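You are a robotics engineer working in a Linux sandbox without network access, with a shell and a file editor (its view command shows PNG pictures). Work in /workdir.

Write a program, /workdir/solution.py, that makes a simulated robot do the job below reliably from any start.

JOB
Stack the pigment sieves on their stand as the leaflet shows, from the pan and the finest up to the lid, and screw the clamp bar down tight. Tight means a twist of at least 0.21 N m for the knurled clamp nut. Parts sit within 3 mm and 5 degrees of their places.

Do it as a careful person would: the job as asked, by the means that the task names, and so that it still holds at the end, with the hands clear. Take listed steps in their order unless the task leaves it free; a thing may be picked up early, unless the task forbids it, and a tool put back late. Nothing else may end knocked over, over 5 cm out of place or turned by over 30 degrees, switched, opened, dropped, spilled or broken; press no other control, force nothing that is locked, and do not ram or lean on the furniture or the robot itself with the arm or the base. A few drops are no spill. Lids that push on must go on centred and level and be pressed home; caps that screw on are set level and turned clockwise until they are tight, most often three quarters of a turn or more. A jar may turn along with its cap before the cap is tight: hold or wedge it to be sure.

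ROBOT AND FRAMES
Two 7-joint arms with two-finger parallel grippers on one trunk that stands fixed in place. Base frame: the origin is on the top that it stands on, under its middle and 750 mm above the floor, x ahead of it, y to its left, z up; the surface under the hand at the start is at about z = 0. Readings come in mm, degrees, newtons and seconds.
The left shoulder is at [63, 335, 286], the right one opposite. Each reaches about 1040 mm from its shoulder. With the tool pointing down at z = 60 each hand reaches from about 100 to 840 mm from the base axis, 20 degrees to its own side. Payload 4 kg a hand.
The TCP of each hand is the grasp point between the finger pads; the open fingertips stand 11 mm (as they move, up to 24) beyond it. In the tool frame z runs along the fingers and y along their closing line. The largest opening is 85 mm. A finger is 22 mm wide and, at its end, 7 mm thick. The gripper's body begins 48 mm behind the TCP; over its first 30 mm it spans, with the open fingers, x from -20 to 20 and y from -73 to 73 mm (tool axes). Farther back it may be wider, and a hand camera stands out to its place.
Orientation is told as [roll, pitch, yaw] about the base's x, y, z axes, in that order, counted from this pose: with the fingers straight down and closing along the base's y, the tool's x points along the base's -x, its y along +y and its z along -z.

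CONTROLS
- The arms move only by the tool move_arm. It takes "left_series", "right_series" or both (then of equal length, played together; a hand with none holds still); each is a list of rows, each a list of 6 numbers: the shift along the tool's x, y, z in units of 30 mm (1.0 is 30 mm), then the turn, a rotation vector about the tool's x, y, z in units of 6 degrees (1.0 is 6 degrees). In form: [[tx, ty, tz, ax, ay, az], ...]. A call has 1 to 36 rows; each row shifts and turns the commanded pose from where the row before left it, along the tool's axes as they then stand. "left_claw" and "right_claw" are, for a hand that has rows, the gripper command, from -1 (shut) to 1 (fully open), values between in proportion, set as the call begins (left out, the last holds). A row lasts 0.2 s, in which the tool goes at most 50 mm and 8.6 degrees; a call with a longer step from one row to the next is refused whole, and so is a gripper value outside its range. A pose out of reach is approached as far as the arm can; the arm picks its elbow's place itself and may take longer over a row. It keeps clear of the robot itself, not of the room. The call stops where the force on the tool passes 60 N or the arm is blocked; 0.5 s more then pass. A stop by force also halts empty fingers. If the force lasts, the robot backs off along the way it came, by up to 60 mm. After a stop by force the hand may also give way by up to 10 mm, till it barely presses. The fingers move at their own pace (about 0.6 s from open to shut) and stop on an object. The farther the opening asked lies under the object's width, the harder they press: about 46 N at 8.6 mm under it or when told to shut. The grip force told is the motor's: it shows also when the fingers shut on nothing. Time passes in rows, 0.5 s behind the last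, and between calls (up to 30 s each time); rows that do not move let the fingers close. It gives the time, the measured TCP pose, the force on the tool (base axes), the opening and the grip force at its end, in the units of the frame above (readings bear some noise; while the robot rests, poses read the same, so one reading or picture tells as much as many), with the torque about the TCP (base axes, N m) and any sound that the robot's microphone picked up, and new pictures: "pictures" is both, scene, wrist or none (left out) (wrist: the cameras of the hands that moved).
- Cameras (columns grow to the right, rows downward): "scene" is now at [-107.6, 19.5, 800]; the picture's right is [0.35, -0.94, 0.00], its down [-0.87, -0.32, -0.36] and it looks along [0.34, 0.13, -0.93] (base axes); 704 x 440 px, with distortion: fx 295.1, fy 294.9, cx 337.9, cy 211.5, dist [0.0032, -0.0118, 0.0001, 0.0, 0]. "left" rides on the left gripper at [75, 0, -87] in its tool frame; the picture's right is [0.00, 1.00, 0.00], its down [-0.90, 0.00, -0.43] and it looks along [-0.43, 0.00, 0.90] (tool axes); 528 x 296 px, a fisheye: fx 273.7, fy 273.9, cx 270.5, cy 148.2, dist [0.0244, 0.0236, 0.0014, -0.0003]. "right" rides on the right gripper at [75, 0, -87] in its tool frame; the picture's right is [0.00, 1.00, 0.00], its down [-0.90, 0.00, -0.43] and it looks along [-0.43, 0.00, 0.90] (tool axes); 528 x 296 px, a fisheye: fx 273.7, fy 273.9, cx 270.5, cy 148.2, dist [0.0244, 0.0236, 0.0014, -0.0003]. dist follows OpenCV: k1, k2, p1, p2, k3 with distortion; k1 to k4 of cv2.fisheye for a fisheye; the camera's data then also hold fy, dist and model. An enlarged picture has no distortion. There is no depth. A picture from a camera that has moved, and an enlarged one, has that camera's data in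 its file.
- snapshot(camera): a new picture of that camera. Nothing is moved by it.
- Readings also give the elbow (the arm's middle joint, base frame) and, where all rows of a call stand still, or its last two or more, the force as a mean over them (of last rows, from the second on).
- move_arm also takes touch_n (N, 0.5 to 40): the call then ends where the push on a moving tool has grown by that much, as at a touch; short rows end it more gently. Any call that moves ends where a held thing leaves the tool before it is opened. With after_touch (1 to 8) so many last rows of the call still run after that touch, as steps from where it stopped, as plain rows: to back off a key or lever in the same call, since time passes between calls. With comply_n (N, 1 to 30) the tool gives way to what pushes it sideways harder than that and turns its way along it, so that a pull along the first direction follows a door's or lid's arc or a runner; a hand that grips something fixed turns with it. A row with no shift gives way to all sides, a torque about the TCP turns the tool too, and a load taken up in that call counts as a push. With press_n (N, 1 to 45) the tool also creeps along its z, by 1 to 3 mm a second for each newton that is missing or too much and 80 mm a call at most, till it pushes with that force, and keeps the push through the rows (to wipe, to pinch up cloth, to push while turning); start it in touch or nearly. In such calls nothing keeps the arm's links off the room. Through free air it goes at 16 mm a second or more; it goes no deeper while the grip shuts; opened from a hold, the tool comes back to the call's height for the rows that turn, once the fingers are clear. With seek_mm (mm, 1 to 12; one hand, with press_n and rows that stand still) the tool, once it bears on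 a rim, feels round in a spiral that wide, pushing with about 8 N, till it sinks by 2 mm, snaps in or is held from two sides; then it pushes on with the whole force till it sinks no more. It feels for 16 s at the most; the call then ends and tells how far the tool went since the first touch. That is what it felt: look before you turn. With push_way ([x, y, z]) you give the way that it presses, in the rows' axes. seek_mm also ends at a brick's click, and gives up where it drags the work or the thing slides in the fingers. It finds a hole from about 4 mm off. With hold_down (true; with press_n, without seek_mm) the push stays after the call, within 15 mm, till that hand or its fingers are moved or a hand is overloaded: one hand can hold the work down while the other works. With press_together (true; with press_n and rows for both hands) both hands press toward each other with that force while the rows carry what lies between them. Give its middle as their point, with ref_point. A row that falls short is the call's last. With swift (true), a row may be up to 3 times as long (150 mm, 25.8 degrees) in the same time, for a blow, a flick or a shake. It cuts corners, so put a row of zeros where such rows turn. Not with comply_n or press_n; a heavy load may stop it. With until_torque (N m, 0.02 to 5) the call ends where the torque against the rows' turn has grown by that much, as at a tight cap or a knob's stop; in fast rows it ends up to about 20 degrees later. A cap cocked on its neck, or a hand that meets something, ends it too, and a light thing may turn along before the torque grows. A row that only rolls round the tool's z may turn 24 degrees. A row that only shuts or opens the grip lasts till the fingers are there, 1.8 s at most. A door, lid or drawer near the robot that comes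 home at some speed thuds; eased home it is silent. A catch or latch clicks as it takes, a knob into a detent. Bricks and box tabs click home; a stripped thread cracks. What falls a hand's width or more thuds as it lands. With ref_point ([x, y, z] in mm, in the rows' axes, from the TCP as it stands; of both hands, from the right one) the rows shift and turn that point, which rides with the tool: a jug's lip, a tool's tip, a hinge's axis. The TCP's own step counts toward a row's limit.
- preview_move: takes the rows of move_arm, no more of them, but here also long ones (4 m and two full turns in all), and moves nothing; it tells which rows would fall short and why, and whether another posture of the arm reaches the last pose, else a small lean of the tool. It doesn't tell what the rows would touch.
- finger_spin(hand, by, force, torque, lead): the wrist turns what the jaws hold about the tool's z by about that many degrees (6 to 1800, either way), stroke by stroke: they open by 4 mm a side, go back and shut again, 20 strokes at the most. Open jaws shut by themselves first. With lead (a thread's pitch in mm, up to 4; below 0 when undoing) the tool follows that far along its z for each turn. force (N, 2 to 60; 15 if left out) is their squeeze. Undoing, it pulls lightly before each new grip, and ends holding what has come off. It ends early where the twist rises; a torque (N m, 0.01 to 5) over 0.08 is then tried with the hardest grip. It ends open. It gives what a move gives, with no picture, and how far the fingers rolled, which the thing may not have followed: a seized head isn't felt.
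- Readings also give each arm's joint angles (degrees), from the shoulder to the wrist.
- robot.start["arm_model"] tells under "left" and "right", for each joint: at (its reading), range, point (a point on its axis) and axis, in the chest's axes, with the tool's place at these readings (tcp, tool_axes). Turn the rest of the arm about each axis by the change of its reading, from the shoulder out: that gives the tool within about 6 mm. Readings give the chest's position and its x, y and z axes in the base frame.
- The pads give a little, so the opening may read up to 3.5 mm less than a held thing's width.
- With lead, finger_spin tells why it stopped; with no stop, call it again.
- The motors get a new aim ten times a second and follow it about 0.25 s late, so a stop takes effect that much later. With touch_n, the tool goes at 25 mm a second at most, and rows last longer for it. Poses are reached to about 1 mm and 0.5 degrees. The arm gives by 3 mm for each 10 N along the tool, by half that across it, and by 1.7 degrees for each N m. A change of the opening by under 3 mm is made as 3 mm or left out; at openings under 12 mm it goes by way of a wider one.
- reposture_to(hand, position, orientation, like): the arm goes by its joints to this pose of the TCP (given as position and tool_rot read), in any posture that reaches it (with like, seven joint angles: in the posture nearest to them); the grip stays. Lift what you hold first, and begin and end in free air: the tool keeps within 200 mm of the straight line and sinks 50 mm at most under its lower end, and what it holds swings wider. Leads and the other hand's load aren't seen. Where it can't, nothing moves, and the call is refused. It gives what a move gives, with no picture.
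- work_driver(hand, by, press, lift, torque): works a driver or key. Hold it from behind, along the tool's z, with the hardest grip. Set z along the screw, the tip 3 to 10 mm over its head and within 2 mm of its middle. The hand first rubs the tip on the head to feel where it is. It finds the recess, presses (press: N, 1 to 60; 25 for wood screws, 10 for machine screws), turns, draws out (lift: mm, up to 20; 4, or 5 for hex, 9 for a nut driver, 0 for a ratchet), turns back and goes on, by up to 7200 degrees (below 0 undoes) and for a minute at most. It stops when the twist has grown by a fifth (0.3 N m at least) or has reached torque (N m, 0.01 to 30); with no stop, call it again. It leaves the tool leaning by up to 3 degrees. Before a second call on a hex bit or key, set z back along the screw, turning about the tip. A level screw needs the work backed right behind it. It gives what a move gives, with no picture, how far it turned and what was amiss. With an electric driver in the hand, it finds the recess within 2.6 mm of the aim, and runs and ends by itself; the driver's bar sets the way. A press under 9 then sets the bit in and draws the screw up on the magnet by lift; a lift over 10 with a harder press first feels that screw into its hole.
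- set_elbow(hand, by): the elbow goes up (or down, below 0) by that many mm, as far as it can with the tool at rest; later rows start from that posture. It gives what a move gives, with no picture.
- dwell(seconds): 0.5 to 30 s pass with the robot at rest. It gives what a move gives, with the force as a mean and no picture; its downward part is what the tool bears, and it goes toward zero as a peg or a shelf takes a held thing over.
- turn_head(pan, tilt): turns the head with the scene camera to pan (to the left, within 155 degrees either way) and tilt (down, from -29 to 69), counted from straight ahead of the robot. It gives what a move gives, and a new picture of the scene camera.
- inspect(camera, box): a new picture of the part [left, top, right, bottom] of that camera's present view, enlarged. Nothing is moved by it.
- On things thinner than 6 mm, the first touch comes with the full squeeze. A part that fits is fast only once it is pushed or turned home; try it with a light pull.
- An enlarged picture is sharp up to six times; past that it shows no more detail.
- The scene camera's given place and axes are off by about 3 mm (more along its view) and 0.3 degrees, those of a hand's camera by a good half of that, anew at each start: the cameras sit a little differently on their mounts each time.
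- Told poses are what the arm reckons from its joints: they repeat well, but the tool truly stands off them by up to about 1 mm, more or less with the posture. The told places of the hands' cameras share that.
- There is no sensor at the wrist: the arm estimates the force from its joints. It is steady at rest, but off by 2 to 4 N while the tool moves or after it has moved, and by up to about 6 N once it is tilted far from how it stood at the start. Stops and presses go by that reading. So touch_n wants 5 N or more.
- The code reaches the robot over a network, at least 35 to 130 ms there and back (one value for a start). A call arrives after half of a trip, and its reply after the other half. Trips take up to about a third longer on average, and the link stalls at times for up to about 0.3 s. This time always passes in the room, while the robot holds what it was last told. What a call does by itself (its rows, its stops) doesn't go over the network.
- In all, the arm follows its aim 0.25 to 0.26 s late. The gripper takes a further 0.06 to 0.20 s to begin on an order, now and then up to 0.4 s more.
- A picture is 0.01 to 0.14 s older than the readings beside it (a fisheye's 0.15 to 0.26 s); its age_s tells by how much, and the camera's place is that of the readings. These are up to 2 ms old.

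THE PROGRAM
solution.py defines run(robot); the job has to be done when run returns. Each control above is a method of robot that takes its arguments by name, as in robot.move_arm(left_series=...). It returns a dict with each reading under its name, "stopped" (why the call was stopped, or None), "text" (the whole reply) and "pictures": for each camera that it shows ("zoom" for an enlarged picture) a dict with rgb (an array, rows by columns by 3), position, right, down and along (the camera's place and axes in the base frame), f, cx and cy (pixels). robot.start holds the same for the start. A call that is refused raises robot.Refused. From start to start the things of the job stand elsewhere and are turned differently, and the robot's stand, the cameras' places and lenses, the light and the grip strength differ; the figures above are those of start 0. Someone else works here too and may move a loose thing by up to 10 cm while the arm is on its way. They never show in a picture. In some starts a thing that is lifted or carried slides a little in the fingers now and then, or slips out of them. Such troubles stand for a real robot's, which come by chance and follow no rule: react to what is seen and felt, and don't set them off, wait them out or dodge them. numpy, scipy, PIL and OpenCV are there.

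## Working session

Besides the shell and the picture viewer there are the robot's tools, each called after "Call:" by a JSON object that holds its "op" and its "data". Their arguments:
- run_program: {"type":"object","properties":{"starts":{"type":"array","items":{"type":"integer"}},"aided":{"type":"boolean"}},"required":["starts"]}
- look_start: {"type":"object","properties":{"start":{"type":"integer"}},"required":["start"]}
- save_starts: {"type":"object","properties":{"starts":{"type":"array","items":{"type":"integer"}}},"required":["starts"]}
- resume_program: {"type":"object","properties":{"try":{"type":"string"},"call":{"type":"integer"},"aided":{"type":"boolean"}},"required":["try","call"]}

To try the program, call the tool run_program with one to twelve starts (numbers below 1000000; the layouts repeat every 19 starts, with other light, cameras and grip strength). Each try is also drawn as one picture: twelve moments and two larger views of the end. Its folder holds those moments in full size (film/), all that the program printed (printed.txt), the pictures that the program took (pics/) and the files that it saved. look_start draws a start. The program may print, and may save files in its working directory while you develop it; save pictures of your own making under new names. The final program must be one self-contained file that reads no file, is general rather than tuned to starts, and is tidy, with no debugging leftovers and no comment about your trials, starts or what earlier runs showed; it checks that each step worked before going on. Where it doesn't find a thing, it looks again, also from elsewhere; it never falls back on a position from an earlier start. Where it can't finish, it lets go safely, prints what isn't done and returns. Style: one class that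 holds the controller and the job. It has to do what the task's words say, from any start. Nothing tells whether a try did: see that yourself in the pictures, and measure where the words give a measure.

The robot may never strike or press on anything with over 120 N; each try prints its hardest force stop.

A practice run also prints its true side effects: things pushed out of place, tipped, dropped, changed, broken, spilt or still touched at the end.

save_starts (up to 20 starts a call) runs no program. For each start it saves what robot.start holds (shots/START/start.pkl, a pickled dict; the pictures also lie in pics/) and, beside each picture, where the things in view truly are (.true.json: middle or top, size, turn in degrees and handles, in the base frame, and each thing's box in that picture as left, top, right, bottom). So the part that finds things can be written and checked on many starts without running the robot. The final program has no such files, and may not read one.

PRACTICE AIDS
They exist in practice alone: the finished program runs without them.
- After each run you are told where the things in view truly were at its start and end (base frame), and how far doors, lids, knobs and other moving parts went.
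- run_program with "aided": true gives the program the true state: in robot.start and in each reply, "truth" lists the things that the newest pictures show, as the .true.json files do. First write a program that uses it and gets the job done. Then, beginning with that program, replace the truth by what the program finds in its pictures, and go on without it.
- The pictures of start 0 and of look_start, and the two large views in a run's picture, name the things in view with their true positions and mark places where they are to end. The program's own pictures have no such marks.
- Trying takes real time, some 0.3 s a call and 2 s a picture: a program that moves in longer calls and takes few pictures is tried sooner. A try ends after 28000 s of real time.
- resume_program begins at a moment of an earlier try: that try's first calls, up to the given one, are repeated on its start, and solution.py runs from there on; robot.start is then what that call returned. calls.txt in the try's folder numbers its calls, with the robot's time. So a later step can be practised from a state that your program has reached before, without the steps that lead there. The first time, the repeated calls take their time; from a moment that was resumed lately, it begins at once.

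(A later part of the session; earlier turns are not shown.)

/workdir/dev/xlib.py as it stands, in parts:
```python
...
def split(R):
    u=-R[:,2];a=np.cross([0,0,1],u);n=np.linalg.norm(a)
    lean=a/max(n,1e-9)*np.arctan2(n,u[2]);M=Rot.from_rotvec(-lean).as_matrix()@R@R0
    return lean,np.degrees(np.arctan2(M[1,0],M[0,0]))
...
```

```bash
cd /workdir && sed -n 1,420p src/d_robot.py
```

```text
# ------------------------------------------------------------------------- controller and job

SIDES = {"left": 1, "right": -1}
HOVER = 100.0
LIFT = 60.0
GLIMPSED, SEEN, CLEARLY_SEEN = 0.32, 0.42, 0.52
FLAT_SLACK = (20, 20, 0.5, 0.1, 0.1, 10)
LOOSE_SLACK = (8, 8, 4, 8, 8, 8)
STACK_SLACK = (2, 2, 1, 0.15, 0.15, 0.3)
STUD_SLACK = (2, 2, 0.2, 0.05, 0.05, 0.1)
NEAR, FAR = (520, 300), (760, 460)
PITCHES = (0, *(sign * size for size in (12, 20, 28, 36, 45, 50, 55, 70, 90, 110) for sign in (-1, 1)))
ELBOW_UP = [-10, 20, 0, 70, 0, 90, 10]
NUDGES = [(0, 0), *(turn(z=angle)[:2, 0] * 1.4 for angle in (0, 180, 120, 300, 240, 60))]
PROVEN_TWIST = 0.42
MOST_KNOCKS = 4


class SieveStacker:
    """Finds the parts, stacks them on the stand one by one and screws the nuts down."""

    def __init__(self, robot):
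        self.robot = robot
        self.state = robot.start
        self.parts = make_parts()
        self.stand = self.board = self.leaflet = None
        self.hand = None
        self.load = None
        self.parked = set()
        self.refused = []
        self.knocks = 0
        chest = np.array(robot.start["chest position"])
        self.shoulders = {hand: chest + (61, 335 * side, 0) for hand, side in SIDES.items()}
        self.cameras = {name: SimpleNamespace(lens=picture, correction=np.eye(4), grey=None)
                        for name, picture in robot.start["pictures"].items()}
        self.mounts = {hand: inverse(self.tool(hand)) @ camera_pose(self.cameras[hand].lens)
                       for hand in SIDES}

    # ---- readings and plain moves

    def tool(self, hand=None):
        hand = hand or self.hand
        pose = shift(*self.state[f"{hand}_position"])
        angles = self.state[f"{hand}_tool_rot"]
        pose[:3, :3] = Rotation.from_euler("xyz", angles, degrees=True).as_matrix()
        return pose @ DOWN

    def gap(self):
        return self.state[f"{self.hand}_finger_gap"]

    def joints(self):
        return self.state[f"{self.hand}_joint angles"]

    def wound_up(self, most):
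        """Whether the working arm's elbow has swung farther than this, or its wrist has flipped."""
        return abs(self.joints()[2]) > most or abs(self.joints()[4]) > 100

    def send(self, rows, gap=None, **options):
        """Plays rows on the working hand and tells whether they ran to their end."""
        if gap is not None:
            options[f"{self.hand}_claw"] = float(gap / 42.5 - 1)
        for first in range(0, len(rows), 36):
            options[f"{self.hand}_series"] = rows[first:first + 36]
            self.state = self.robot.move_arm(**options)
            if self.state["stopped"]:
                self.knocks += any(word in self.state["stopped"] for word in ("limit", "blocked"))
                return False
        return True

    def grip(self, gap):
        self.send([[0.0] * 6], gap)

    def unroll(self):
        """Rolls the working wrist back to the middle of its range."""
        self.send([[0, 0, 0, 0, 0, -SIDES[self.hand] * self.joints()[6] / 108]] * 18 + [[0.0] * 6])

    def move(self, goal, stride=40.0, gap=None):
        """Goes straight to the goal, comes to rest and tells whether it arrived."""
        rows = rows_through(way(self.shoulders[self.hand], self.tool(), goal, stride))
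        ran = self.send(rows + [[0.0] * 6], gap)
        return ran and np.linalg.norm((self.tool() - goal)[:3, 3]) < 6

    def feel(self, goal, force=8.0):
        """Creeps toward the goal till it touches something."""
        self.send(rows_through(way(self.shoulders[self.hand], self.tool(), goal, 2.0)), touch_n=force)

    def look(self, camera, points):
        """An enlarged view that takes in these points as far as the camera sees them."""
        data = self.cameras[camera]
        lens = data.lens
        pose = self.tool(camera) @ self.mounts[camera] if camera in SIDES else camera_pose(lens)
        local = apply(inverse(pose), points)
        aside = np.linalg.norm(local[:, :2], axis=1, keepdims=True) + 1e-9
        angle = np.minimum(np.arctan2(aside, local[:, 2:]), 1.4)
        radius = angle if lens.get("model") == "fisheye" else np.tan(angle)
        pixels = (lens["cx"], lens["cy"]) + lens["f"] * radius * local[:, :2] / aside
        size = np.array(np.shape(lens["rgb"])[1::-1])
        low = np.clip(pixels.min(0), 0, size - 40)
        high = np.clip(pixels.max(0), low + 40, size)
        reply = self.robot.inspect(camera=camera, box=[int(edge) for edge in (*low, *high)])
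        return make_view(reply["pictures"]["zoom"], data.correction, data.grey)

    def look_at(self, part, poses, margin):
        """The working hand's view of a part in these poses, with a margin round it."""
        corners = np.vstack([apply(pose, creases(part.shape, 6.0)[:, :3]) for pose in poses])
        spread = margin * np.vstack([np.eye(3), -np.eye(3)])
        return self.look(self.hand, (corners[:, None] + spread).reshape(-1, 3))

    # ---- the scene as it is known

    def column(self):
        return STAND + stacked(self.parts), self.stand

    def fixtures(self):
        return [self.column(), (PLATE, self.stand), (LEAFLET, self.leaflet)]

    def loose_bodies(self, but=None):
        return [(part.shape, part.pose) for part in self.parts
                if part.pose is not None and not part.seated and part is not but]

    def obstacles(self, but=None):
        return self.fixtures() + [(BOARD, self.board), (TABLE, np.eye(4))] + self.loose_bodies(but)

    def fingers(self):
        return finger_shape(self.gap()), self.tool()

    def hand_bodies(self):
        return [self.fingers()] + ([(self.load.part.shape, self.tool() @ self.load.held)] if self.load else [])

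    def rested(self, part, pose, view):
        """A fitted pose, moved along the line of sight till it can rest on the board or table."""
        corners = apply(pose, creases(part.shape, 6.0)[:, :3])
        outside = (np.abs(apply(inverse(self.board), corners)[:, :2]) - (360, 150)).max(1)
        ground = BOARD[0].high * (outside < -5)
        rise = ground.max() + part.height / 2 - pose[2, 3]
        if tilt_of(pose) < 12 and abs(rise) < 7 and (outside.max() < -5 or outside.min() > 5):
            pose = shift(z=pose[2, 3]) @ levelled(pose)
        else:
            rise = max(0.0, (ground - corners[:, 2]).max())
        ray = view.eye - pose[:3, 3]
        return shift(*(ray * rise / ray[2])) @ pose

    # ---- planning and travel

    def ranked(self, options, gap, retreats, obstacles, room=14.0, allowed=lambda pose: True):
        """The best of these (cost, hand, tool pose) that are in reach and free along the retreats."""
        points = skin(finger_shape(gap) + WRIST_SHAPE)
        rated = []
        for cost, hand, pose in sorted(options, key=lambda option: option[0]):
            if len(rated) >= 4 and cost > sorted(entry[0] for entry in rated)[3]:
                break
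            poses = retreats(pose)
            if (not all(self.feasible(hand, retreat) for retreat in poses)
                    or self.was_refused(hand, pose) or not allowed(pose)):
                continue
            free = clearances(points, poses, obstacles)
            if free.min() > 1.0:
                rated.append((cost + 0.3 * np.square(np.maximum(room - free, 0)).sum(), hand, pose))
        return [(hand, pose) for _, hand, pose in sorted(rated, key=lambda entry: entry[0])]

    def feasible(self, hand, pose):
        """Whether an arm reaches this pose without swinging out beyond the bench, toward the walls."""
        shoulder = self.shoulders[hand]
        aside = (apply(pose, WRIST) - self.stand[:3, 3]) @ self.board[:3, 0]
        return (in_reach(shoulder, pose) and abs(aside) < 690
                and abs(twist_of(shoulder, pose)) < min(140, 150 - tilt_of(pose @ DOWN)))

    def was_refused(self, hand, pose):
        """Whether this hand has already failed at much the same pose."""
        return any(hand == by and np.linalg.norm(apply(pose, WRIST) - apply(other, WRIST)) < 35
                   and pose[:3, 0] @ other[:3, 0] > 0.9 for by, other in self.refused)

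    def strain(self, hand, pose):
        """What speaks against a tool pose for this arm."""
        shoulder = self.shoulders[hand]
        ahead, aside, _ = apply(pose, WRIST)
        across = max(0.0, -SIDES[hand] * aside)
        return (12 * (twist_of(shoulder, pose) / 90) ** 2 + 6 * (tilt_of(pose @ DOWN) / 30) ** 2
                + 0.15 * across + max(0.0, across + 80 - ahead) + 10 * (not in_reach(shoulder, pose, 25)))

    def route(self, goal, gap):
        """Waypoints to the goal on the lowest way that keeps the hand and its load clear."""
        start, shoulder = self.tool(), self.shoulders[self.hand]
        carried = apply(self.load.held, skin(self.load.part.shape)) if self.load else np.empty((0, 3))
        obstacles = [(STAND, self.stand), (LEAFLET, self.leaflet), (CLUTTER, np.eye(4)), self.column(),
                     *(body for body in self.loose_bodies() if body[1][2, 3] > CLUTTER[0].high)]

        def free(here, there):
            widest = max(gap, self.gap()) if np.allclose(here, start, atol=1e-3) else gap
            points = np.vstack([skin(finger_shape(widest) + WRIST_SHAPE), carried])
            poses = way(shoulder, here, there, 20.0, 10.0)
            if not all(in_reach(shoulder, pose, -3) for pose in poses[1:]):
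                return False
            if np.allclose(here[:2], there[:2], atol=1e-6):
                return there[2, 3] > here[2, 3] or clearances(points, poses, obstacles[:2]).min() > 1
            return clearances(points, poses, obstacles).min() > 16

        for height in (0, 130, 170, 210, 250, 280, 310, 350, 400):
            for shares in ((0, 1), (0.35, 1), (0, 0.65), (0.35, 0.65)):
                over = [shift(z=max(0, height - pose[2, 3])) @ pose
                        for pose in between(shoulder, start, goal, shares)]
                legs = [(here, there) for here, there in zip([start] + over, over + [goal])
                        if not np.allclose(here, there, atol=1e-3)]
                if all(free(*leg) for leg in legs):
                    return [there for _, there in legs]
        return None

    def travel(self, goal, gap=None, onward=()):
        """Takes the working hand to the goal, provided that it can go on from there as given."""
        stops = self.route(goal, gap or self.gap())
        if stops is None:
            return False
        poses = [self.tool()]
        for stop in (*stops, *onward):
            poses += way(self.shoulders[self.hand], poses[-1], stop, 90.0, 25.0)[1:]
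        preview = self.robot.preview_move(**{f"{self.hand}_series": rows_through(poses)[:36]})
        if "fall short" in preview["text"]:
            return False
        self.parked.discard(self.hand)
        return all(self.move(stop, 28.0 if stop is goal else 42.0, gap) for stop in stops)

    def park(self, hand):
        """Takes a hand up and aside, out of the other's way and the head's view, with its elbow up."""
        self.hand = hand
        if hand in self.parked:
            return
        goal = shift(510, 430 * SIDES[hand], 390) @ turn(z=180) @ DOWN
        if self.stand is None or not self.travel(goal):
            self.move(shift(z=max(0, 340 - self.tool()[2, 3])) @ self.tool())
            self.unroll()
            self.move(goal)
        self.parked.add(hand)
        if self.wound_up(40):
            with suppress(self.robot.Refused):
                self.state = self.robot.reposture_to(hand=hand, position=self.state[f"{hand}_position"],
                                                     orientation=self.state[f"{hand}_tool_rot"], like=ELBOW_UP)

    def use(self, hand):
        """Makes a hand the working one, with the other out of its way and its own arm not wound up."""
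        self.park("left" if hand == "right" else "right")
        self.hand = hand
        if self.wound_up(85):
            self.park(hand)

    def go_to_best(self, choices, approach, gap=None):
        """Travels to the approach pose of the first choice that works, and gives that choice."""
        for hand, pose in choices[:12]:
            if self.was_refused(hand, pose):
                continue
            self.use(hand)
            if self.travel(approach(pose), gap, [pose]):
                return pose
            if self.load and not self.gripping(self.load.part):
                return None
            self.refused.append((hand, pose))
            if self.state["stopped"]:
                return None
        return None

    # ---- finding things

    def head_view(self, pan=0, tilt=60):
        self.park("right")
        self.park("left")
        self.state = self.robot.turn_head(pan=pan, tilt=tilt)
        self.cameras["scene"].lens = self.state["pictures"]["scene"]

    def find_fixtures(self):
        """Finds the stand, the board under it and the leaflet in the head's view."""
        spots = [shift(x, y) for x in range(240, 730, 120) for y in range(-360, 361, 120)]
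        for pan, tilt in ((0, 60), (25, 55), (-25, 55)):
            self.head_view(pan, tilt)
            view = self.look("scene", [(x, y, z) for x in (60, 800) for y in (-600, 600) for z in (0, 280)])
            stand = search(view, STAND + PLATE, [spot @ turn(z=angle) for spot in spots
                                                 for angle in range(0, 180, 6)], 62, FLAT_SLACK, pace=3.5)
            board = search(view, BOARD, [stand.pose], 45, FLAT_SLACK, pace=3.5)
            leaflet = search(view, LEAFLET, [stand.pose @ turn(z=side) @ shift(y=320) @ turn(z=angle)
                                             @ LEAFLET_LEAN for side in range(0, 360, 15)
                                             for angle in range(-30, 31, 2)], 66, FLAT_SLACK, pace=5, tries=8)
            if min(stand.score, board.score, leaflet.score) > 0.4:
                self.stand, self.board, self.leaflet = levelled(stand.pose), levelled(board.pose), leaflet.pose
                self.cameras["scene"].grey = board_grey(view, self.board)
                return
        raise RuntimeError("the stand, its board and the leaflet were not found")

    def gauge_stand(self, hand):
        """Looks at the stand with a hand turned three ways, to learn its place and how the camera sits."""
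        self.use(hand)
        shoulder, camera = self.shoulders[hand], self.cameras[hand]
        toward = (shoulder - self.stand[:3, 3]) * (1, 1, 0)
        spot = (self.stand[:3, 3] + (0, 0, 295 if self.load else 270)
                + toward * max(0.0, 1 - 620 / np.linalg.norm(toward)))
        sightings = []
        for twist in (-80, 80, 0):
            arrived = self.travel(shift(*spot) @ turn(z=heading(toward) + twist) @ DOWN,
                                  None if self.load else 85)
            if self.load:
                self.check_hold()
            if not arrived:
                continue
            view = self.look(hand, apply(self.stand, creases(STAND + PLATE, 6.0)[:, :3] * (1.3, 1.3, 1.05)))
            rough = search(view, self.column()[0] + PLATE, [self.stand], 20, (8, 8, 5, 0.3, 0.3, 2),
                           self.hand_bodies(), 3.0)
            fit = refine(view, (STAND, rough.pose), (3, 3, 3, 0.3, 0.3, 0.5),
                         [*self.hand_bodies(), (stacked(self.parts), rough.pose)])
            if fit.score > SEEN:
                sightings.append((view.pose, fit.pose))
                camera.grey = board_grey(view, self.board) if camera.grey is None else camera.grey
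        if len(sightings) >= 2:
            correction, self.stand = calibrate(sightings)
            camera.correction = camera.correction @ correction
        return len(sightings) >= 2

    def take_bearings(self):
        """Finds the fixtures and the parts with the head, and sets their places right with the hands."""
        self.find_fixtures()
        self.survey()
        rough = self.stand
        for hand in SIDES:
            if not self.gauge_stand(hand):
                raise RuntimeError(f"the {hand} hand's camera did not find the stand")
        mend = self.stand @ inverse(rough)
        self.board, self.leaflet = mend @ self.board, mend @ self.leaflet
        for part in self.parts:
            part.pose = None if part.pose is None else mend @ part.pose

    def find_stand_again(self, part):
        """Finds the stand afresh, since it may have moved while this part was on its way."""
        hand, part.stand_checked, self.refused = self.hand, True, []
        self.head_view()
        view = self.look("scene", level_patch(self.stand[:3, 3] + (0, 0, 130), 240))
        fit = search(view, self.column()[0] + PLATE, [self.stand @ turn(z=angle) for angle in range(-60, 61, 5)],
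                     125, FLAT_SLACK, [(LEAFLET, self.leaflet)], 3.5)
        if fit.score > SEEN and np.abs(levelled(fit.pose) @ shift(POST_X) - self.stand @ shift(POST_X)).max() > 8:
            self.stand = levelled(fit.pose)
        self.gauge_stand(hand)

    def likely_spots(self, view, area):
        """Where a view may show a part within this area of the board, each with the height under it."""
        middle = lift(view, np.array([view.rgb.shape[1::-1]]) / 2, 20.0)[0]
        spots = busy_spots(view, middle)
        near = np.all(np.abs(apply(inverse(self.board), spots)[:, :2]) < area, axis=1)
        spots = spots[near & ~hidden(spots, view.eye, (LEAFLET, self.leaflet), 8.0)
                      & (np.hypot(*(spots - self.stand[:3, 3])[:, :2].T) > 40)]
        return [np.array([*spot[:2], 25 if distance_to((PLATE, self.stand), spot) < 0 else 7])
                for spot in spots]

    def perches(self, part):
        """The places on the stand where a dropped part may have come to rest."""
        top = max(solid.high for solid in self.column()[0] if solid.x == 0)
        spots = [(0, 0, top - 5), (-POST_X, 0, 200), (POST_X, 0, 200)]
        return list(apply(self.stand, spots)) * part.may_be_toppled

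    def identify(self, views, parts, screens=(), area=NEAR):
        """Gives each of these parts the pose at which it fits best, if it is in one of the views."""
        screens = [*self.fixtures(), *screens]
        found = []
        for view in views:
            spots, fits = self.likely_spots(view, area), {}
            for part in parts:
                for spot in spots + self.perches(part):
                    if (tint_share(view, level_patch(spot + (0, 0, 13), 30), part.tint) < 0.05
                            or any(np.linalg.norm(spot[:2] - wrong) < 25 for wrong in part.wrong_spots)):
                        continue
                    key = part.shape, part.tint, part.may_be_toppled, tuple(spot)
                    if key not in fits:
                        poses = resting_poses(part.shape, spot, part.may_be_toppled)
                        score, pose = fit_part(view, part, poses, 24, LOOSE_SLACK, screens, 3)
                        share = evidence(view, (part.shape, pose), screens) / FULL_EVIDENCE[part.shape]
                        fits[key] = Fit(score * min(1.0, share), pose)
                    score, pose = fits[key]
                    on_stand = np.hypot(*(pose - self.stand)[:2, 3]) < 40
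                    if score > SEEN and part.may_be_toppled >= on_stand and not self.sunk_in_fixture(pose):
                        doubt = 0.15 * (part.shape is NUT) + 0.12 * (tilt_of(pose) > 60) + 0.2 * on_stand
                        found.append((score - doubt, part, self.rested(part, pose, view)))
        for part in parts:
            part.pose = None
        for _, part, pose in sorted(found, key=lambda entry: -entry[0]):
            if part.pose is None and not any(overlap((part.shape, pose), body)
                                             for body in self.loose_bodies()):
                part.pose = pose

    def sunk_in_fixture(self, pose):
        """Whether a part's middle would lie in a fixture, other than round one of the studs."""
        return any(distance_to((tuple(solid for solid in shape if solid not in STUDS), place), pose[:3, 3]) < 2
                   for shape, place in self.fixtures())

    def survey(self, area=NEAR):
        """Looks with the head's camera for the parts whose places are not known."""
        self.head_view()
        middles = [(x, y) for x in ((-210, 210) if area is NEAR else (-480, 0, 480))
                   for y in ((0,) if area is NEAR else (-220, 220))]
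        views = [self.look("scene", apply(self.board, [(x + dx, y + dy, z) for dx in (-260, 260)
                                                       for dy, z in ((-230, 20), (230, 20), (0, 230))]))
                 for x, y in middles]
        self.identify(views, [part for part in self.parts if part.pose is None], area=area)

    def look_around(self, part, place):
        """Looks for a part all round a place, with the working hand's camera."""
        view = self.look(self.hand, level_patch(place, 150))
        self.identify([view], [part], [self.fingers()], FAR)
        return part.pose is not None

    def look_down(self, part, place):
        """Takes a hand over a place and looks for a part there."""
        options = [(hand, shift(*place) @ turn(z=yaw) @ turn(y=lean) @ DOWN @ shift(z=-230))
                   for yaw in range(0, 360, 30) for lean in (-25, 0, 25) for hand in SIDES]
        choices = self.ranked([(self.strain(*option), *option) for option in options], 85,
                              lambda pose: [pose], self.obstacles(), 30)
        return self.go_to_best(choices, lambda pose: pose, 85) is not None and self.look_around(part, place)

    def hunt(self, part):
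        """Looks for a lost part: where it fell, then with the head, then from above, place by place."""
        fell_at, part.fell_at = part.fell_at, None
        if fell_at is not None and self.look_down(part, fell_at):
            return
        places = apply(self.board, [(x, y, 20) for x in (-380, -130, 130, 380) for y in (-120, 120)])
        places = sorted(places, key=lambda place: min(np.linalg.norm(place - shoulder)
```

```bash
cd /workdir && sed -n 421,900p src/d_robot.py
```

```text
                                                      for shoulder in self.shoulders.values()))
        for area in (NEAR, FAR):
            self.survey(area)
            if part.pose is not None or any(self.look_down(part, place) for place in places):
                return
            part.may_be_toppled, part.wrong_spots = True, []
            for other in self.parts:
                other.pose = other.pose if other.seated else None
        raise RuntimeError(f"the {part.name} was not found")

    def sight(self, part, reach):
        """Takes a close look at a loose part near where it is thought to be."""
        view = self.look_at(part, [part.pose], reach + 6)
        poses = [part.pose]
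        if part.shape is BAR:
            poses += [part.pose @ turn(y=pitch, z=yaw) for pitch in (-8, 0, 8) for yaw in (-5, 0, 5)]
        else:
            poses += [part.pose @ pose for pose in leanings(10)]
            if reach > 10:
                lowest = apply(part.pose, creases(part.shape, 6.0)[:, :3])[:, 2].min()
                poses += resting_poses(part.shape, (*part.pose[:2, 3], lowest), part.may_be_toppled)
        fit = fit_part(view, part, poses, reach, LOOSE_SLACK, [*self.fixtures(), self.fingers()], 6)
        if fit.score > CLEARLY_SEEN:
            part.pose = self.rested(part, fit.pose, view)
        return fit.score > CLEARLY_SEEN

    # ---- picking up and setting down

    def hands_for(self, part):
        """The hands that reach a part's place on the stand; any other can only pass the part on."""
        over = self.stand @ part.seat @ shift(z=LIFT + 26) @ DOWN
        return [hand for hand in SIDES if in_reach(self.shoulders[hand], over, 5)] or list(SIDES)

    def grasp_options(self, part, hands):
        """The conceivable grasps of a part with their costs; those along its axis are the cheapest."""
        overturned, tool, able = tilt_of(part.pose) > 125, self.tool(), self.hands_for(part)
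        end = part.pose @ DOWN if overturned else part.pose
        if part.shape is BAR:
            ends = [(45 * (aside != 0) + 0.2 * abs(aside), end @ turn(z=yaw) @ shift(x=aside))
                    for yaw in (0, 180) for aside in (0, -25, 25, -45, 45, -62, 62)]
        else:
            present = heading((inverse(end) @ tool)[:, 1]) - 90
            yaws = [present, *(heading(end[2, :2]) + np.arange(0, 360, 15))]
            ends = [(0, end @ turn(z=yaw)) for yaw in yaws]
        for pitch in PITCHES:
            if overturned:
                awkward = 3 * abs(abs(pitch) - 55)
            else:
                awkward = 40 * (pitch != 0) + 0.6 * abs(pitch)
            for cost, end in ends:
                pose = grasp_pose(part, end, pitch)
                if tilt_of(pose @ DOWN) < 57 and (abs(pitch) <= 55 or tilt_of(end) > 55):
                    staying = 15 * part.misses * in_line(tool, pose)
                    for hand in hands:
                        yield (cost + awkward + self.strain(hand, pose) + 30 * abs(pose[2, 1])
                               + 120 * (hand not in able) - staying * (hand == self.hand), hand, pose)

    def grasps(self, part, hands):
        """The ways to grip a part, the best first; where room is short, a narrow or shallow grip."""
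        def retreats(pose):
            return [pose @ shift(z=-back) for back in (0, 25, 60, HOVER)] + [shift(z=LIFT) @ pose]

        part.width, depth = part.grips[int(tilt_of(part.pose) > 125)]
        for spare, part.depth in ((16, depth), (8, depth), (7, 0.6 * depth)):
            part.opening = part.width + spare
            choices = self.ranked(self.grasp_options(part, hands), part.opening, retreats, self.obstacles())
            if choices:
                break
        return choices

    def gripping(self, part):
        return part.width - 5 < self.gap() < part.width + 3

    def pick(self, part):
        """One go at picking a part up. It leaves the part in hand, or else better known, or lost."""
        expected = part.pose[:3, 3]
        choices = self.grasps(part, SIDES)
        part.misses += 1
        if not choices or part.misses > 8:
            self.refused = []
            if part.misses > 8 or not self.look_down(part, expected):
                part.pose, part.misses = None, 0
                part.wrong_spots.append(expected[:2])
            return
        if self.go_to_best(choices, lambda pose: pose @ shift(z=-HOVER), part.opening) is None:
            return
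        if not self.sight(part, 22):
            self.grip(85)
            part.wrong_spots.append(expected[:2])
            self.look_around(part, expected)
            return
        part.seated = sits_on(part, part.pose, self.stand @ part.seat)
        for back in (part.depth + 20, 0):
            choices = self.grasps(part, [self.hand])
            if part.seated or not choices:
                return
            grasp = choices[0][1]
            if not in_line(self.tool(), grasp):
                return
            if back and not (self.move(grasp @ shift(z=-back), 28.0, part.opening) and self.sight(part, 6)):
                return
        self.move(grasp @ shift(z=-part.depth - 10), 20.0, part.opening)
        self.feel(grasp, 7.0)
        if (inverse(self.tool()) @ grasp)[2, 3] < 4:
            self.grip(0)
        if not self.gripping(part):
            self.refused.append((self.hand, grasp))
            self.grip(part.opening)
            self.move(grasp @ shift(z=-HOVER))
            return
        self.load = SimpleNamespace(part=part, held=inverse(self.tool()) @ part.pose, trusted=False)
        part.pose, part.wrong_spots, part.misses, self.refused = None, [], 0, []
        self.move(shift(z=LIFT) @ self.tool(), 20.0)
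        self.check_hold()

    def check_hold(self, view=None):
        """Measures how the part lies in the fingers now, and tells whether it is still there."""
        part, held, tool = self.load.part, self.load.held, self.tool()
        if not self.gripping(part):
            self.load, part.may_be_toppled, part.fell_at = None, True, np.array([*tool[:2, 3], 20])
            self.grip(part.width + 16)
            return False
        view = view or self.look_at(part, [tool @ held], 14)
        pivot = shift(z=tip_of(part.width) - part.depth / 2)
        centred = shift(held[0, 3], 0, held[2, 3]) @ turn(y=pitch_in(held)) @ DOWN
        for swings, slides, reach in (((0, -6, 6), (0,), 5), (range(-60, 61, 8), (0, 5), 14)):
            poses = [tool @ pivot @ shift(z=slid) @ turn(y=swing) @ inverse(pivot) @ centred
                     for swing in swings for slid in slides]
            fit = fit_part(view, part, poses, reach, (6, 2, 4, 0.7, 8, 0.7), [self.fingers()], 3)
            if fit.score > CLEARLY_SEEN:
                break
        self.load.trusted = fit.score > GLIMPSED
        if self.load.trusted:
            self.load.held = inverse(tool) @ fit.pose
        return True

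    def held_square(self):
        """Whether the part lies straight and deep enough in the fingers to be put in its place."""
        part, held = self.load.part, self.load.held
        depth = tip_of(part.width) - apply(held, (0, 0, part.height / 2))[2]
        return (self.load.trusted and abs(pitch_in(held)) < 7 and 4 < depth < part.depth + 4
                and abs(held[0, 3]) < (20 if part.shape is BAR else 8))

    def lowest_point(self, tool):
        """How low the held part reaches in this tool pose, or the fingers with a little to spare."""
        part = self.load.part
        return min(apply(tool @ self.load.held, skin(part.shape))[:, 2].min(),
                   apply(tool, skin(finger_shape(part.width)))[:, 2].min() - 2)

    def resting_places(self):
        """Tool poses that set the held part on free spots of the board, as upright as can be."""
        part, held = self.load.part, self.load.held
        pitch = pitch_in(held)
        points = skin(part.shape)
        others = self.fixtures() + self.loose_bodies()
        spots = apply(self.board, [(x, y, 11) for x in range(-300, 301, 40) for y in range(-100, 101, 40)])
        able = self.hands_for(part)
        users = {self.hand} if self.hand in able else {self.hand, *able}
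        spots = [(0.02 * max(0.0, 90 - min(distance_to(body, spot + (0, 0, 20)) for body in others)) ** 2, spot)
                 for spot in spots
                 if all(in_reach(self.shoulders[hand], shift(*spot) @ shift(z=60) @ DOWN, 45) for hand in users)]
        options = []
        for lean in {float(np.clip(pitch, -most, most)) for most in (40, 50, 60)}:
            upset = abs(pitch - lean) * (2.0 if part.shape is LID else 0.7) + 30 * (abs(pitch - lean) > 52)
            for yaw in range(0, 360, 20):
                turned = turn(z=yaw) @ DOWN @ turn(y=-lean)
                rest = turned @ held
                lowest = self.lowest_point(turned)
                for crowding, spot in spots:
                    pose = shift(*(spot - (*rest[:2, 3], lowest))) @ turned
                    options.append((upset + crowding + self.strain(self.hand, pose)
                                    + 0.04 * np.linalg.norm((pose - self.tool())[:2, 3]), self.hand, pose))

        def fits(pose):
            on_board = np.abs(apply(inverse(self.board) @ pose @ held, points)[:, :2]) < (345, 135)
            return on_board.all() and clearances(points, [pose @ held], others).min() > 12

        return self.ranked(options, part.width + 12, lambda pose: [pose, shift(z=LIFT) @ pose, pose @ shift(z=-70)],
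                           self.obstacles(), 8.0, fits)

    def set_down(self):
        """Sets the held part down on the board, to take it up afresh."""
        part, choices = self.load.part, self.resting_places()
        if not choices:
            raise RuntimeError(f"there is no room to set the {part.name} down")
        pose = self.go_to_best(choices, lambda pose: shift(z=LIFT) @ pose)
        if not self.check_hold() or pose is None:
            return
        drop = self.lowest_point(self.tool()) - 11
        self.move(shift(z=10 - drop) @ self.tool(), 20.0)
        self.feel(shift(z=-16) @ self.tool(), 6.0)
        rest = self.tool() @ self.load.held
        self.release(part.width + 16, 70)
        upright = aligned(part, rest, moved_to(levelled(rest), (*rest[:2, 3], 11 + part.height / 2)))
        part.pose = rest if tilt_of(rest) > 55 and part.shape is not LID else upright
        part.may_be_toppled |= bool(tilt_of(rest) > 20)

    def release(self, opening, back):
        self.grip(opening)
        self.load = None
        self.move(self.tool() @ shift(z=-back), 20.0)

    # ---- putting parts in their places

    def measure_seat(self, part, view, screens):
        """A part's place as this view shows the stack or the posts, or None if they are not there."""
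        seat = self.stand @ part.seat
        if part.shape is NUT:
            fit = refine(view, (STAND + PLATE, self.stand), STUD_SLACK,
                         [*screens, (stacked(self.parts), self.stand)])
        else:
            fit = refine(view, self.column(), STACK_SLACK, screens)
        trust = 0.5 if part.shape in (BAR, NUT) else 1.0
        offset = (fit.pose @ part.seat - seat)[:2, 3]
        if fit.score > 0.3 and (part.stand_checked or np.hypot(*offset) < 3.5):
            return shift(*(trust * offset)) @ seat
        return seat if part.stand_checked else None

    def insert(self, part):
        """One go at putting the held part in its place; after each miss it is lifted and nudged."""
        seat = self.stand @ part.seat
        yaws = (0, 180) if part.shape is BAR else np.arange(0, 360, 4)
        poses = [seat @ turn(z=yaw) @ inverse(self.load.held) for yaw in yaws]
        choices = self.ranked([(self.strain(self.hand, pose), self.hand, pose) for pose in poses],
                              part.width + 10, lambda pose: [shift(z=z) @ pose for z in (0, 20, 40, 60)],
                              self.obstacles())
        above = shift(z=part.entry + 14)
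        if self.go_to_best(choices, lambda pose: above @ pose) is None:
            bumped = self.state["stopped"]
            if self.check_hold():
                self.load.trusted = bool(choices)
            if bumped and not part.stand_checked and self.load:
                self.find_stand_again(part)
            return
        for nudge in NUDGES if part.stand_checked else NUDGES[:1]:
            view = self.look_at(part, [self.tool() @ self.load.held, self.stand @ part.seat], 30)
            if not self.check_hold(view) or not self.held_square():
                return
            seat = self.measure_seat(part, view, self.hand_bodies())
            if seat is None:
                break
            goal = shift(*nudge) @ aligned(part, self.tool() @ self.load.held, seat) @ inverse(self.load.held)
            if self.lower_onto(part, goal):
                self.release(part.width + 10, part.depth + 22)
                self.check_seat(part)
                return
            if not self.back_off(part, above @ goal):
                return
        if part.stand_checked:
            self.load.trusted = False
            below = [other for other in self.parts if other.seated][-1:]
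            for other in below:
                other.seated = other.shape is NUT
        self.find_stand_again(part)

    def lower_onto(self, part, goal):
        """Lowers the held part till it bears, and tells whether that was at the goal's height."""
        for _ in range(3):
            self.move(shift(z=part.entry + 3) @ goal, 10.0)
            if not self.gripping(part):
                return False
            if np.linalg.norm((self.tool() - goal)[:2, 3]) < 0.35:
                break
        self.feel(shift(z=-8) @ goal, 8.0 if part.shape is BAR else 12.0)
        return self.gripping(part) and -4.5 < (self.tool() - goal)[2, 3] < 2.5

    def back_off(self, part, goal):
        """Lifts a part that has missed its place, levelling it first so that it cannot jam."""
        if not self.check_hold():
            return False
        pose = self.tool() @ self.load.held
        rise = part.shape[0].a * np.sin(np.radians(tilt_of(pose)))
        self.move(shift(z=pose[2, 3] + rise) @ levelled(pose) @ inverse(self.load.held), 2.0)
        return self.move(goal, 10.0)

    def check_seat(self, part):
        """Looks whether a part that was let go on the stand sits in its place."""
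        seat = self.stand @ part.seat
        view = self.look_at(part, [seat], 30)
        poses = [shift(z=z) @ seat @ lean for z in (0, 5) for lean in leanings(*[8] * (part.shape is not BAR))]
        fit = fit_part(view, part, poses, 5, (3, 3, 3, 5, 5, 2), [self.fingers(), self.column()], 5)
        seen = self.measure_seat(part, view, [self.fingers(), (part.shape, fit.pose)])
        if fit.score < GLIMPSED:
            part.may_be_toppled = True
            return
        part.pose = fit.pose
        part.seated = sits_on(part, fit.pose, seat if seen is None else seen)

    def holds_twist(self, nut):
        """Twists the nut between the open fingers three times, and tells whether it stood firm each time."""
        self.grip(0)
        for _ in range(3):
            self.send([[0, 0, 0, 0, 0, 1 / 6]] * 16, until_torque=PROVEN_TWIST)
            if not self.gripping(nut) or "torque" not in (self.state["stopped"] or ""):
                return False
        return True

    def screw_down(self, nut):
        """One go at running a nut down its stud, and at tightening it once it is down."""
        stud = self.stand @ shift(nut.seat[0, 3], 0, 203)
        strayed = np.hypot(*(nut.pose - stud)[:2, 3]) > 2
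        home = moved_to(stud, (*nut.pose[:2, 3], stud[2, 3])) if strayed else stud
        height = np.clip((nut.pose - home)[2, 3], 0, 8)
        opening = nut.width + 10
        grasp = grasp_pose(nut, shift(*home[:3, 3]) @ shift(z=height) @ turn(z=lean_and_yaw(self.tool())[1]), 0)
        if not (self.move(shift(z=nut.depth + 6) @ grasp, 20.0, opening) and self.move(grasp, 10.0)):
            self.park(self.hand)
            nut.seated = False
            return
        self.state = self.robot.finger_spin(hand=self.hand, by=1080, force=20, torque=0.3, lead=1.25)
        tight = bool(self.state["stopped"]) and self.holds_twist(nut)
        self.grip(opening)
        self.send([[0, 0, -(nut.depth + 22) / 60, 0, 0, 0]] * 2)
        self.unroll()
        view = self.look_at(nut, [home], 30)
        fit = fit_part(view, nut, [shift(z=z) @ home for z in (0, 3, 6)], 3, (2, 2, 3, 1, 1, 1), [self.fingers()])
        if fit.score < GLIMPSED:
            nut.pose, nut.seated, nut.may_be_toppled = None, False, True
            return
        nut.pose = fit.pose
        if tight and (fit.pose - home)[2, 3] < 2.0:
            nut.seat, nut.needs_turning = inverse(self.stand) @ stud, False

    # ---- the job

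    def undone(self):
        return [part for part in self.parts if not part.seated or part.needs_turning]

    def step(self, part):
        """Does whatever comes next for this part."""
        if self.load and self.load.part is part and self.hand in self.hands_for(part) and self.held_square():
            self.insert(part)
        elif self.load:
            self.set_down()
        elif part.seated:
            self.screw_down(part)
        elif part.pose is None:
            self.hunt(part)
        else:
            self.pick(part)

    def work(self):
        self.take_bearings()
        while self.undone():
            part = self.undone()[0]
            part.steps += 1
            if part.steps > 45:
                raise RuntimeError(f"the {part.name} would not go into its place")
            if self.knocks >= MOST_KNOCKS:
                raise RuntimeError("the arms keep meeting something")
            self.step(part)

    def let_go(self):
        """Sets down whatever is still held, on a free spot or else right where the hand is."""
        for _ in range(3):
            if self.load and self.knocks < MOST_KNOCKS and self.resting_places():
                self.set_down()
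        if self.load:
            self.feel(moved_to(self.tool(), (*self.tool()[:2, 3], 20)), 6.0)
            self.release(self.load.part.width + 16, 70)

    def withdraw(self):
        for hand in sorted(SIDES, key=lambda hand: hand != self.hand):
            self.park(hand)

    def run(self):
        for stage in (self.work, self.let_go, self.withdraw):
            try:
                stage()
            except Exception as trouble:
                print(f"Stopped: {trouble}.")
        left = ", ".join(part.name for part in self.undone())
        print(f"Not done: {left}." if left else "The sieves are stacked and both clamp nuts are tight.")


def run(robot):
    SieveStacker(robot).run()
```

```bash
cd /workdir && python3 - <<'E'
import ast,re,collections
src=open('dev/core.py').read()
t=ast.parse(src)
names=collections.Counter()
for n in ast.walk(t):
    if isinstance(n,ast.Name) and isinstance(n.ctx,ast.Load): names[n.id]+=1
    if isinstance(n,ast.Attribute) and isinstance(n.ctx,ast.Load): names[n.attr]+=1
for n in ast.walk(t):
    if isinstance(n,ast.FunctionDef) and names[n.name]==0: print('unused fn',n.name)
    if isinstance(n,ast.Name) and isinstance(n.ctx,ast.Store) and names[n.id]==0 and n.id!='_': print('unused name',n.id,n.lineno)
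    if isinstance(n,ast.Attribute) and isinstance(n.ctx,ast.Store) and names[n.attr]==0: print('unused attr',n.attr,n.lineno)
    if isinstance(n,(ast.Import,ast.ImportFrom)):
        for a in n.names:
            if names[(a.asname or a.name)]==0: print('unused import',a.name)
for f in ast.walk(t):
    if isinstance(f,ast.FunctionDef):
        loads={n.id for n in ast.walk(f) if isinstance(n,ast.Name) and isinstance(n.ctx,ast.Load)}
        for n in ast.walk(f):
            if isinstance(n,ast.Name) and isinstance(n.ctx,ast.Store) and n.id not in loads and n.id!='_': print('unused local',f.name,n.id)
        for a in f.args.args:
            if a.arg not in loads: print('unused arg',f.name,a.arg)
L=[(len(l),i+1) for i,l in enumerate(src.split('\n'))]
print(sorted(L)[::-1][:12], sum(l>110 for l,_ in L), sum(l>100 for l,_ in L))
print(re.findall(r'(?i)\b(trial|start \d|debug|open\(|pickle|import os)\b',src))
E
cat dev/build.py dev/mk.sh; ls dev; cat dev/cfg.json
```

```text
unused fn __init__
[(116, 1220), (114, 1358), (114, 958), (114, 359), (113, 1203), (113, 956), (112, 1347), (112, 1201), (111, 1322), (111, 1009), (111, 905), (111, 860)] 14 75
[]
import glob
def text(): return ''.join(open(f).read() for f in sorted(glob.glob('/workdir/src/*.py')))
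if __name__=='__main__':
    open('/workdir/dev/core.py','w').write(text())
#!/bin/sh
cd /workdir && python3 dev/build.py && cp dev/core.py solution.py && cat >> solution.py <<'X'
import sys;sys.path.insert(0,'/workdir/dev')
import importlib.util as _u;_s=_u.spec_from_file_location('devtrace','/workdir/dev/trace.py');_m=_u.module_from_spec(_s);_s.loader.exec_module(_m)
run=_m.install(globals())
X
__pycache__
brief.py
build.py
cfg.json
collect.py
core.py
dims.py
drop.py
ed.py
ev.py
ev2.py
ev3.py
fk.py
flip.py
mk.sh
nospin.py
replay.py
sheet.py
side.py
trace.py
vis.py
wrong.py
xlib.py
{}
```

```bash
cd /workdir && python3 dev/build.py && cp dev/core.py solution.py && cp solution.py dev/clean_v1.py && tail -5 solution.py && python3 -c "import solution"
```

```text
        print(f"Not done: {left}." if left else "The sieves are stacked and both clamp nuts are tight.")


def run(robot):
    SieveStacker(robot).run()
```

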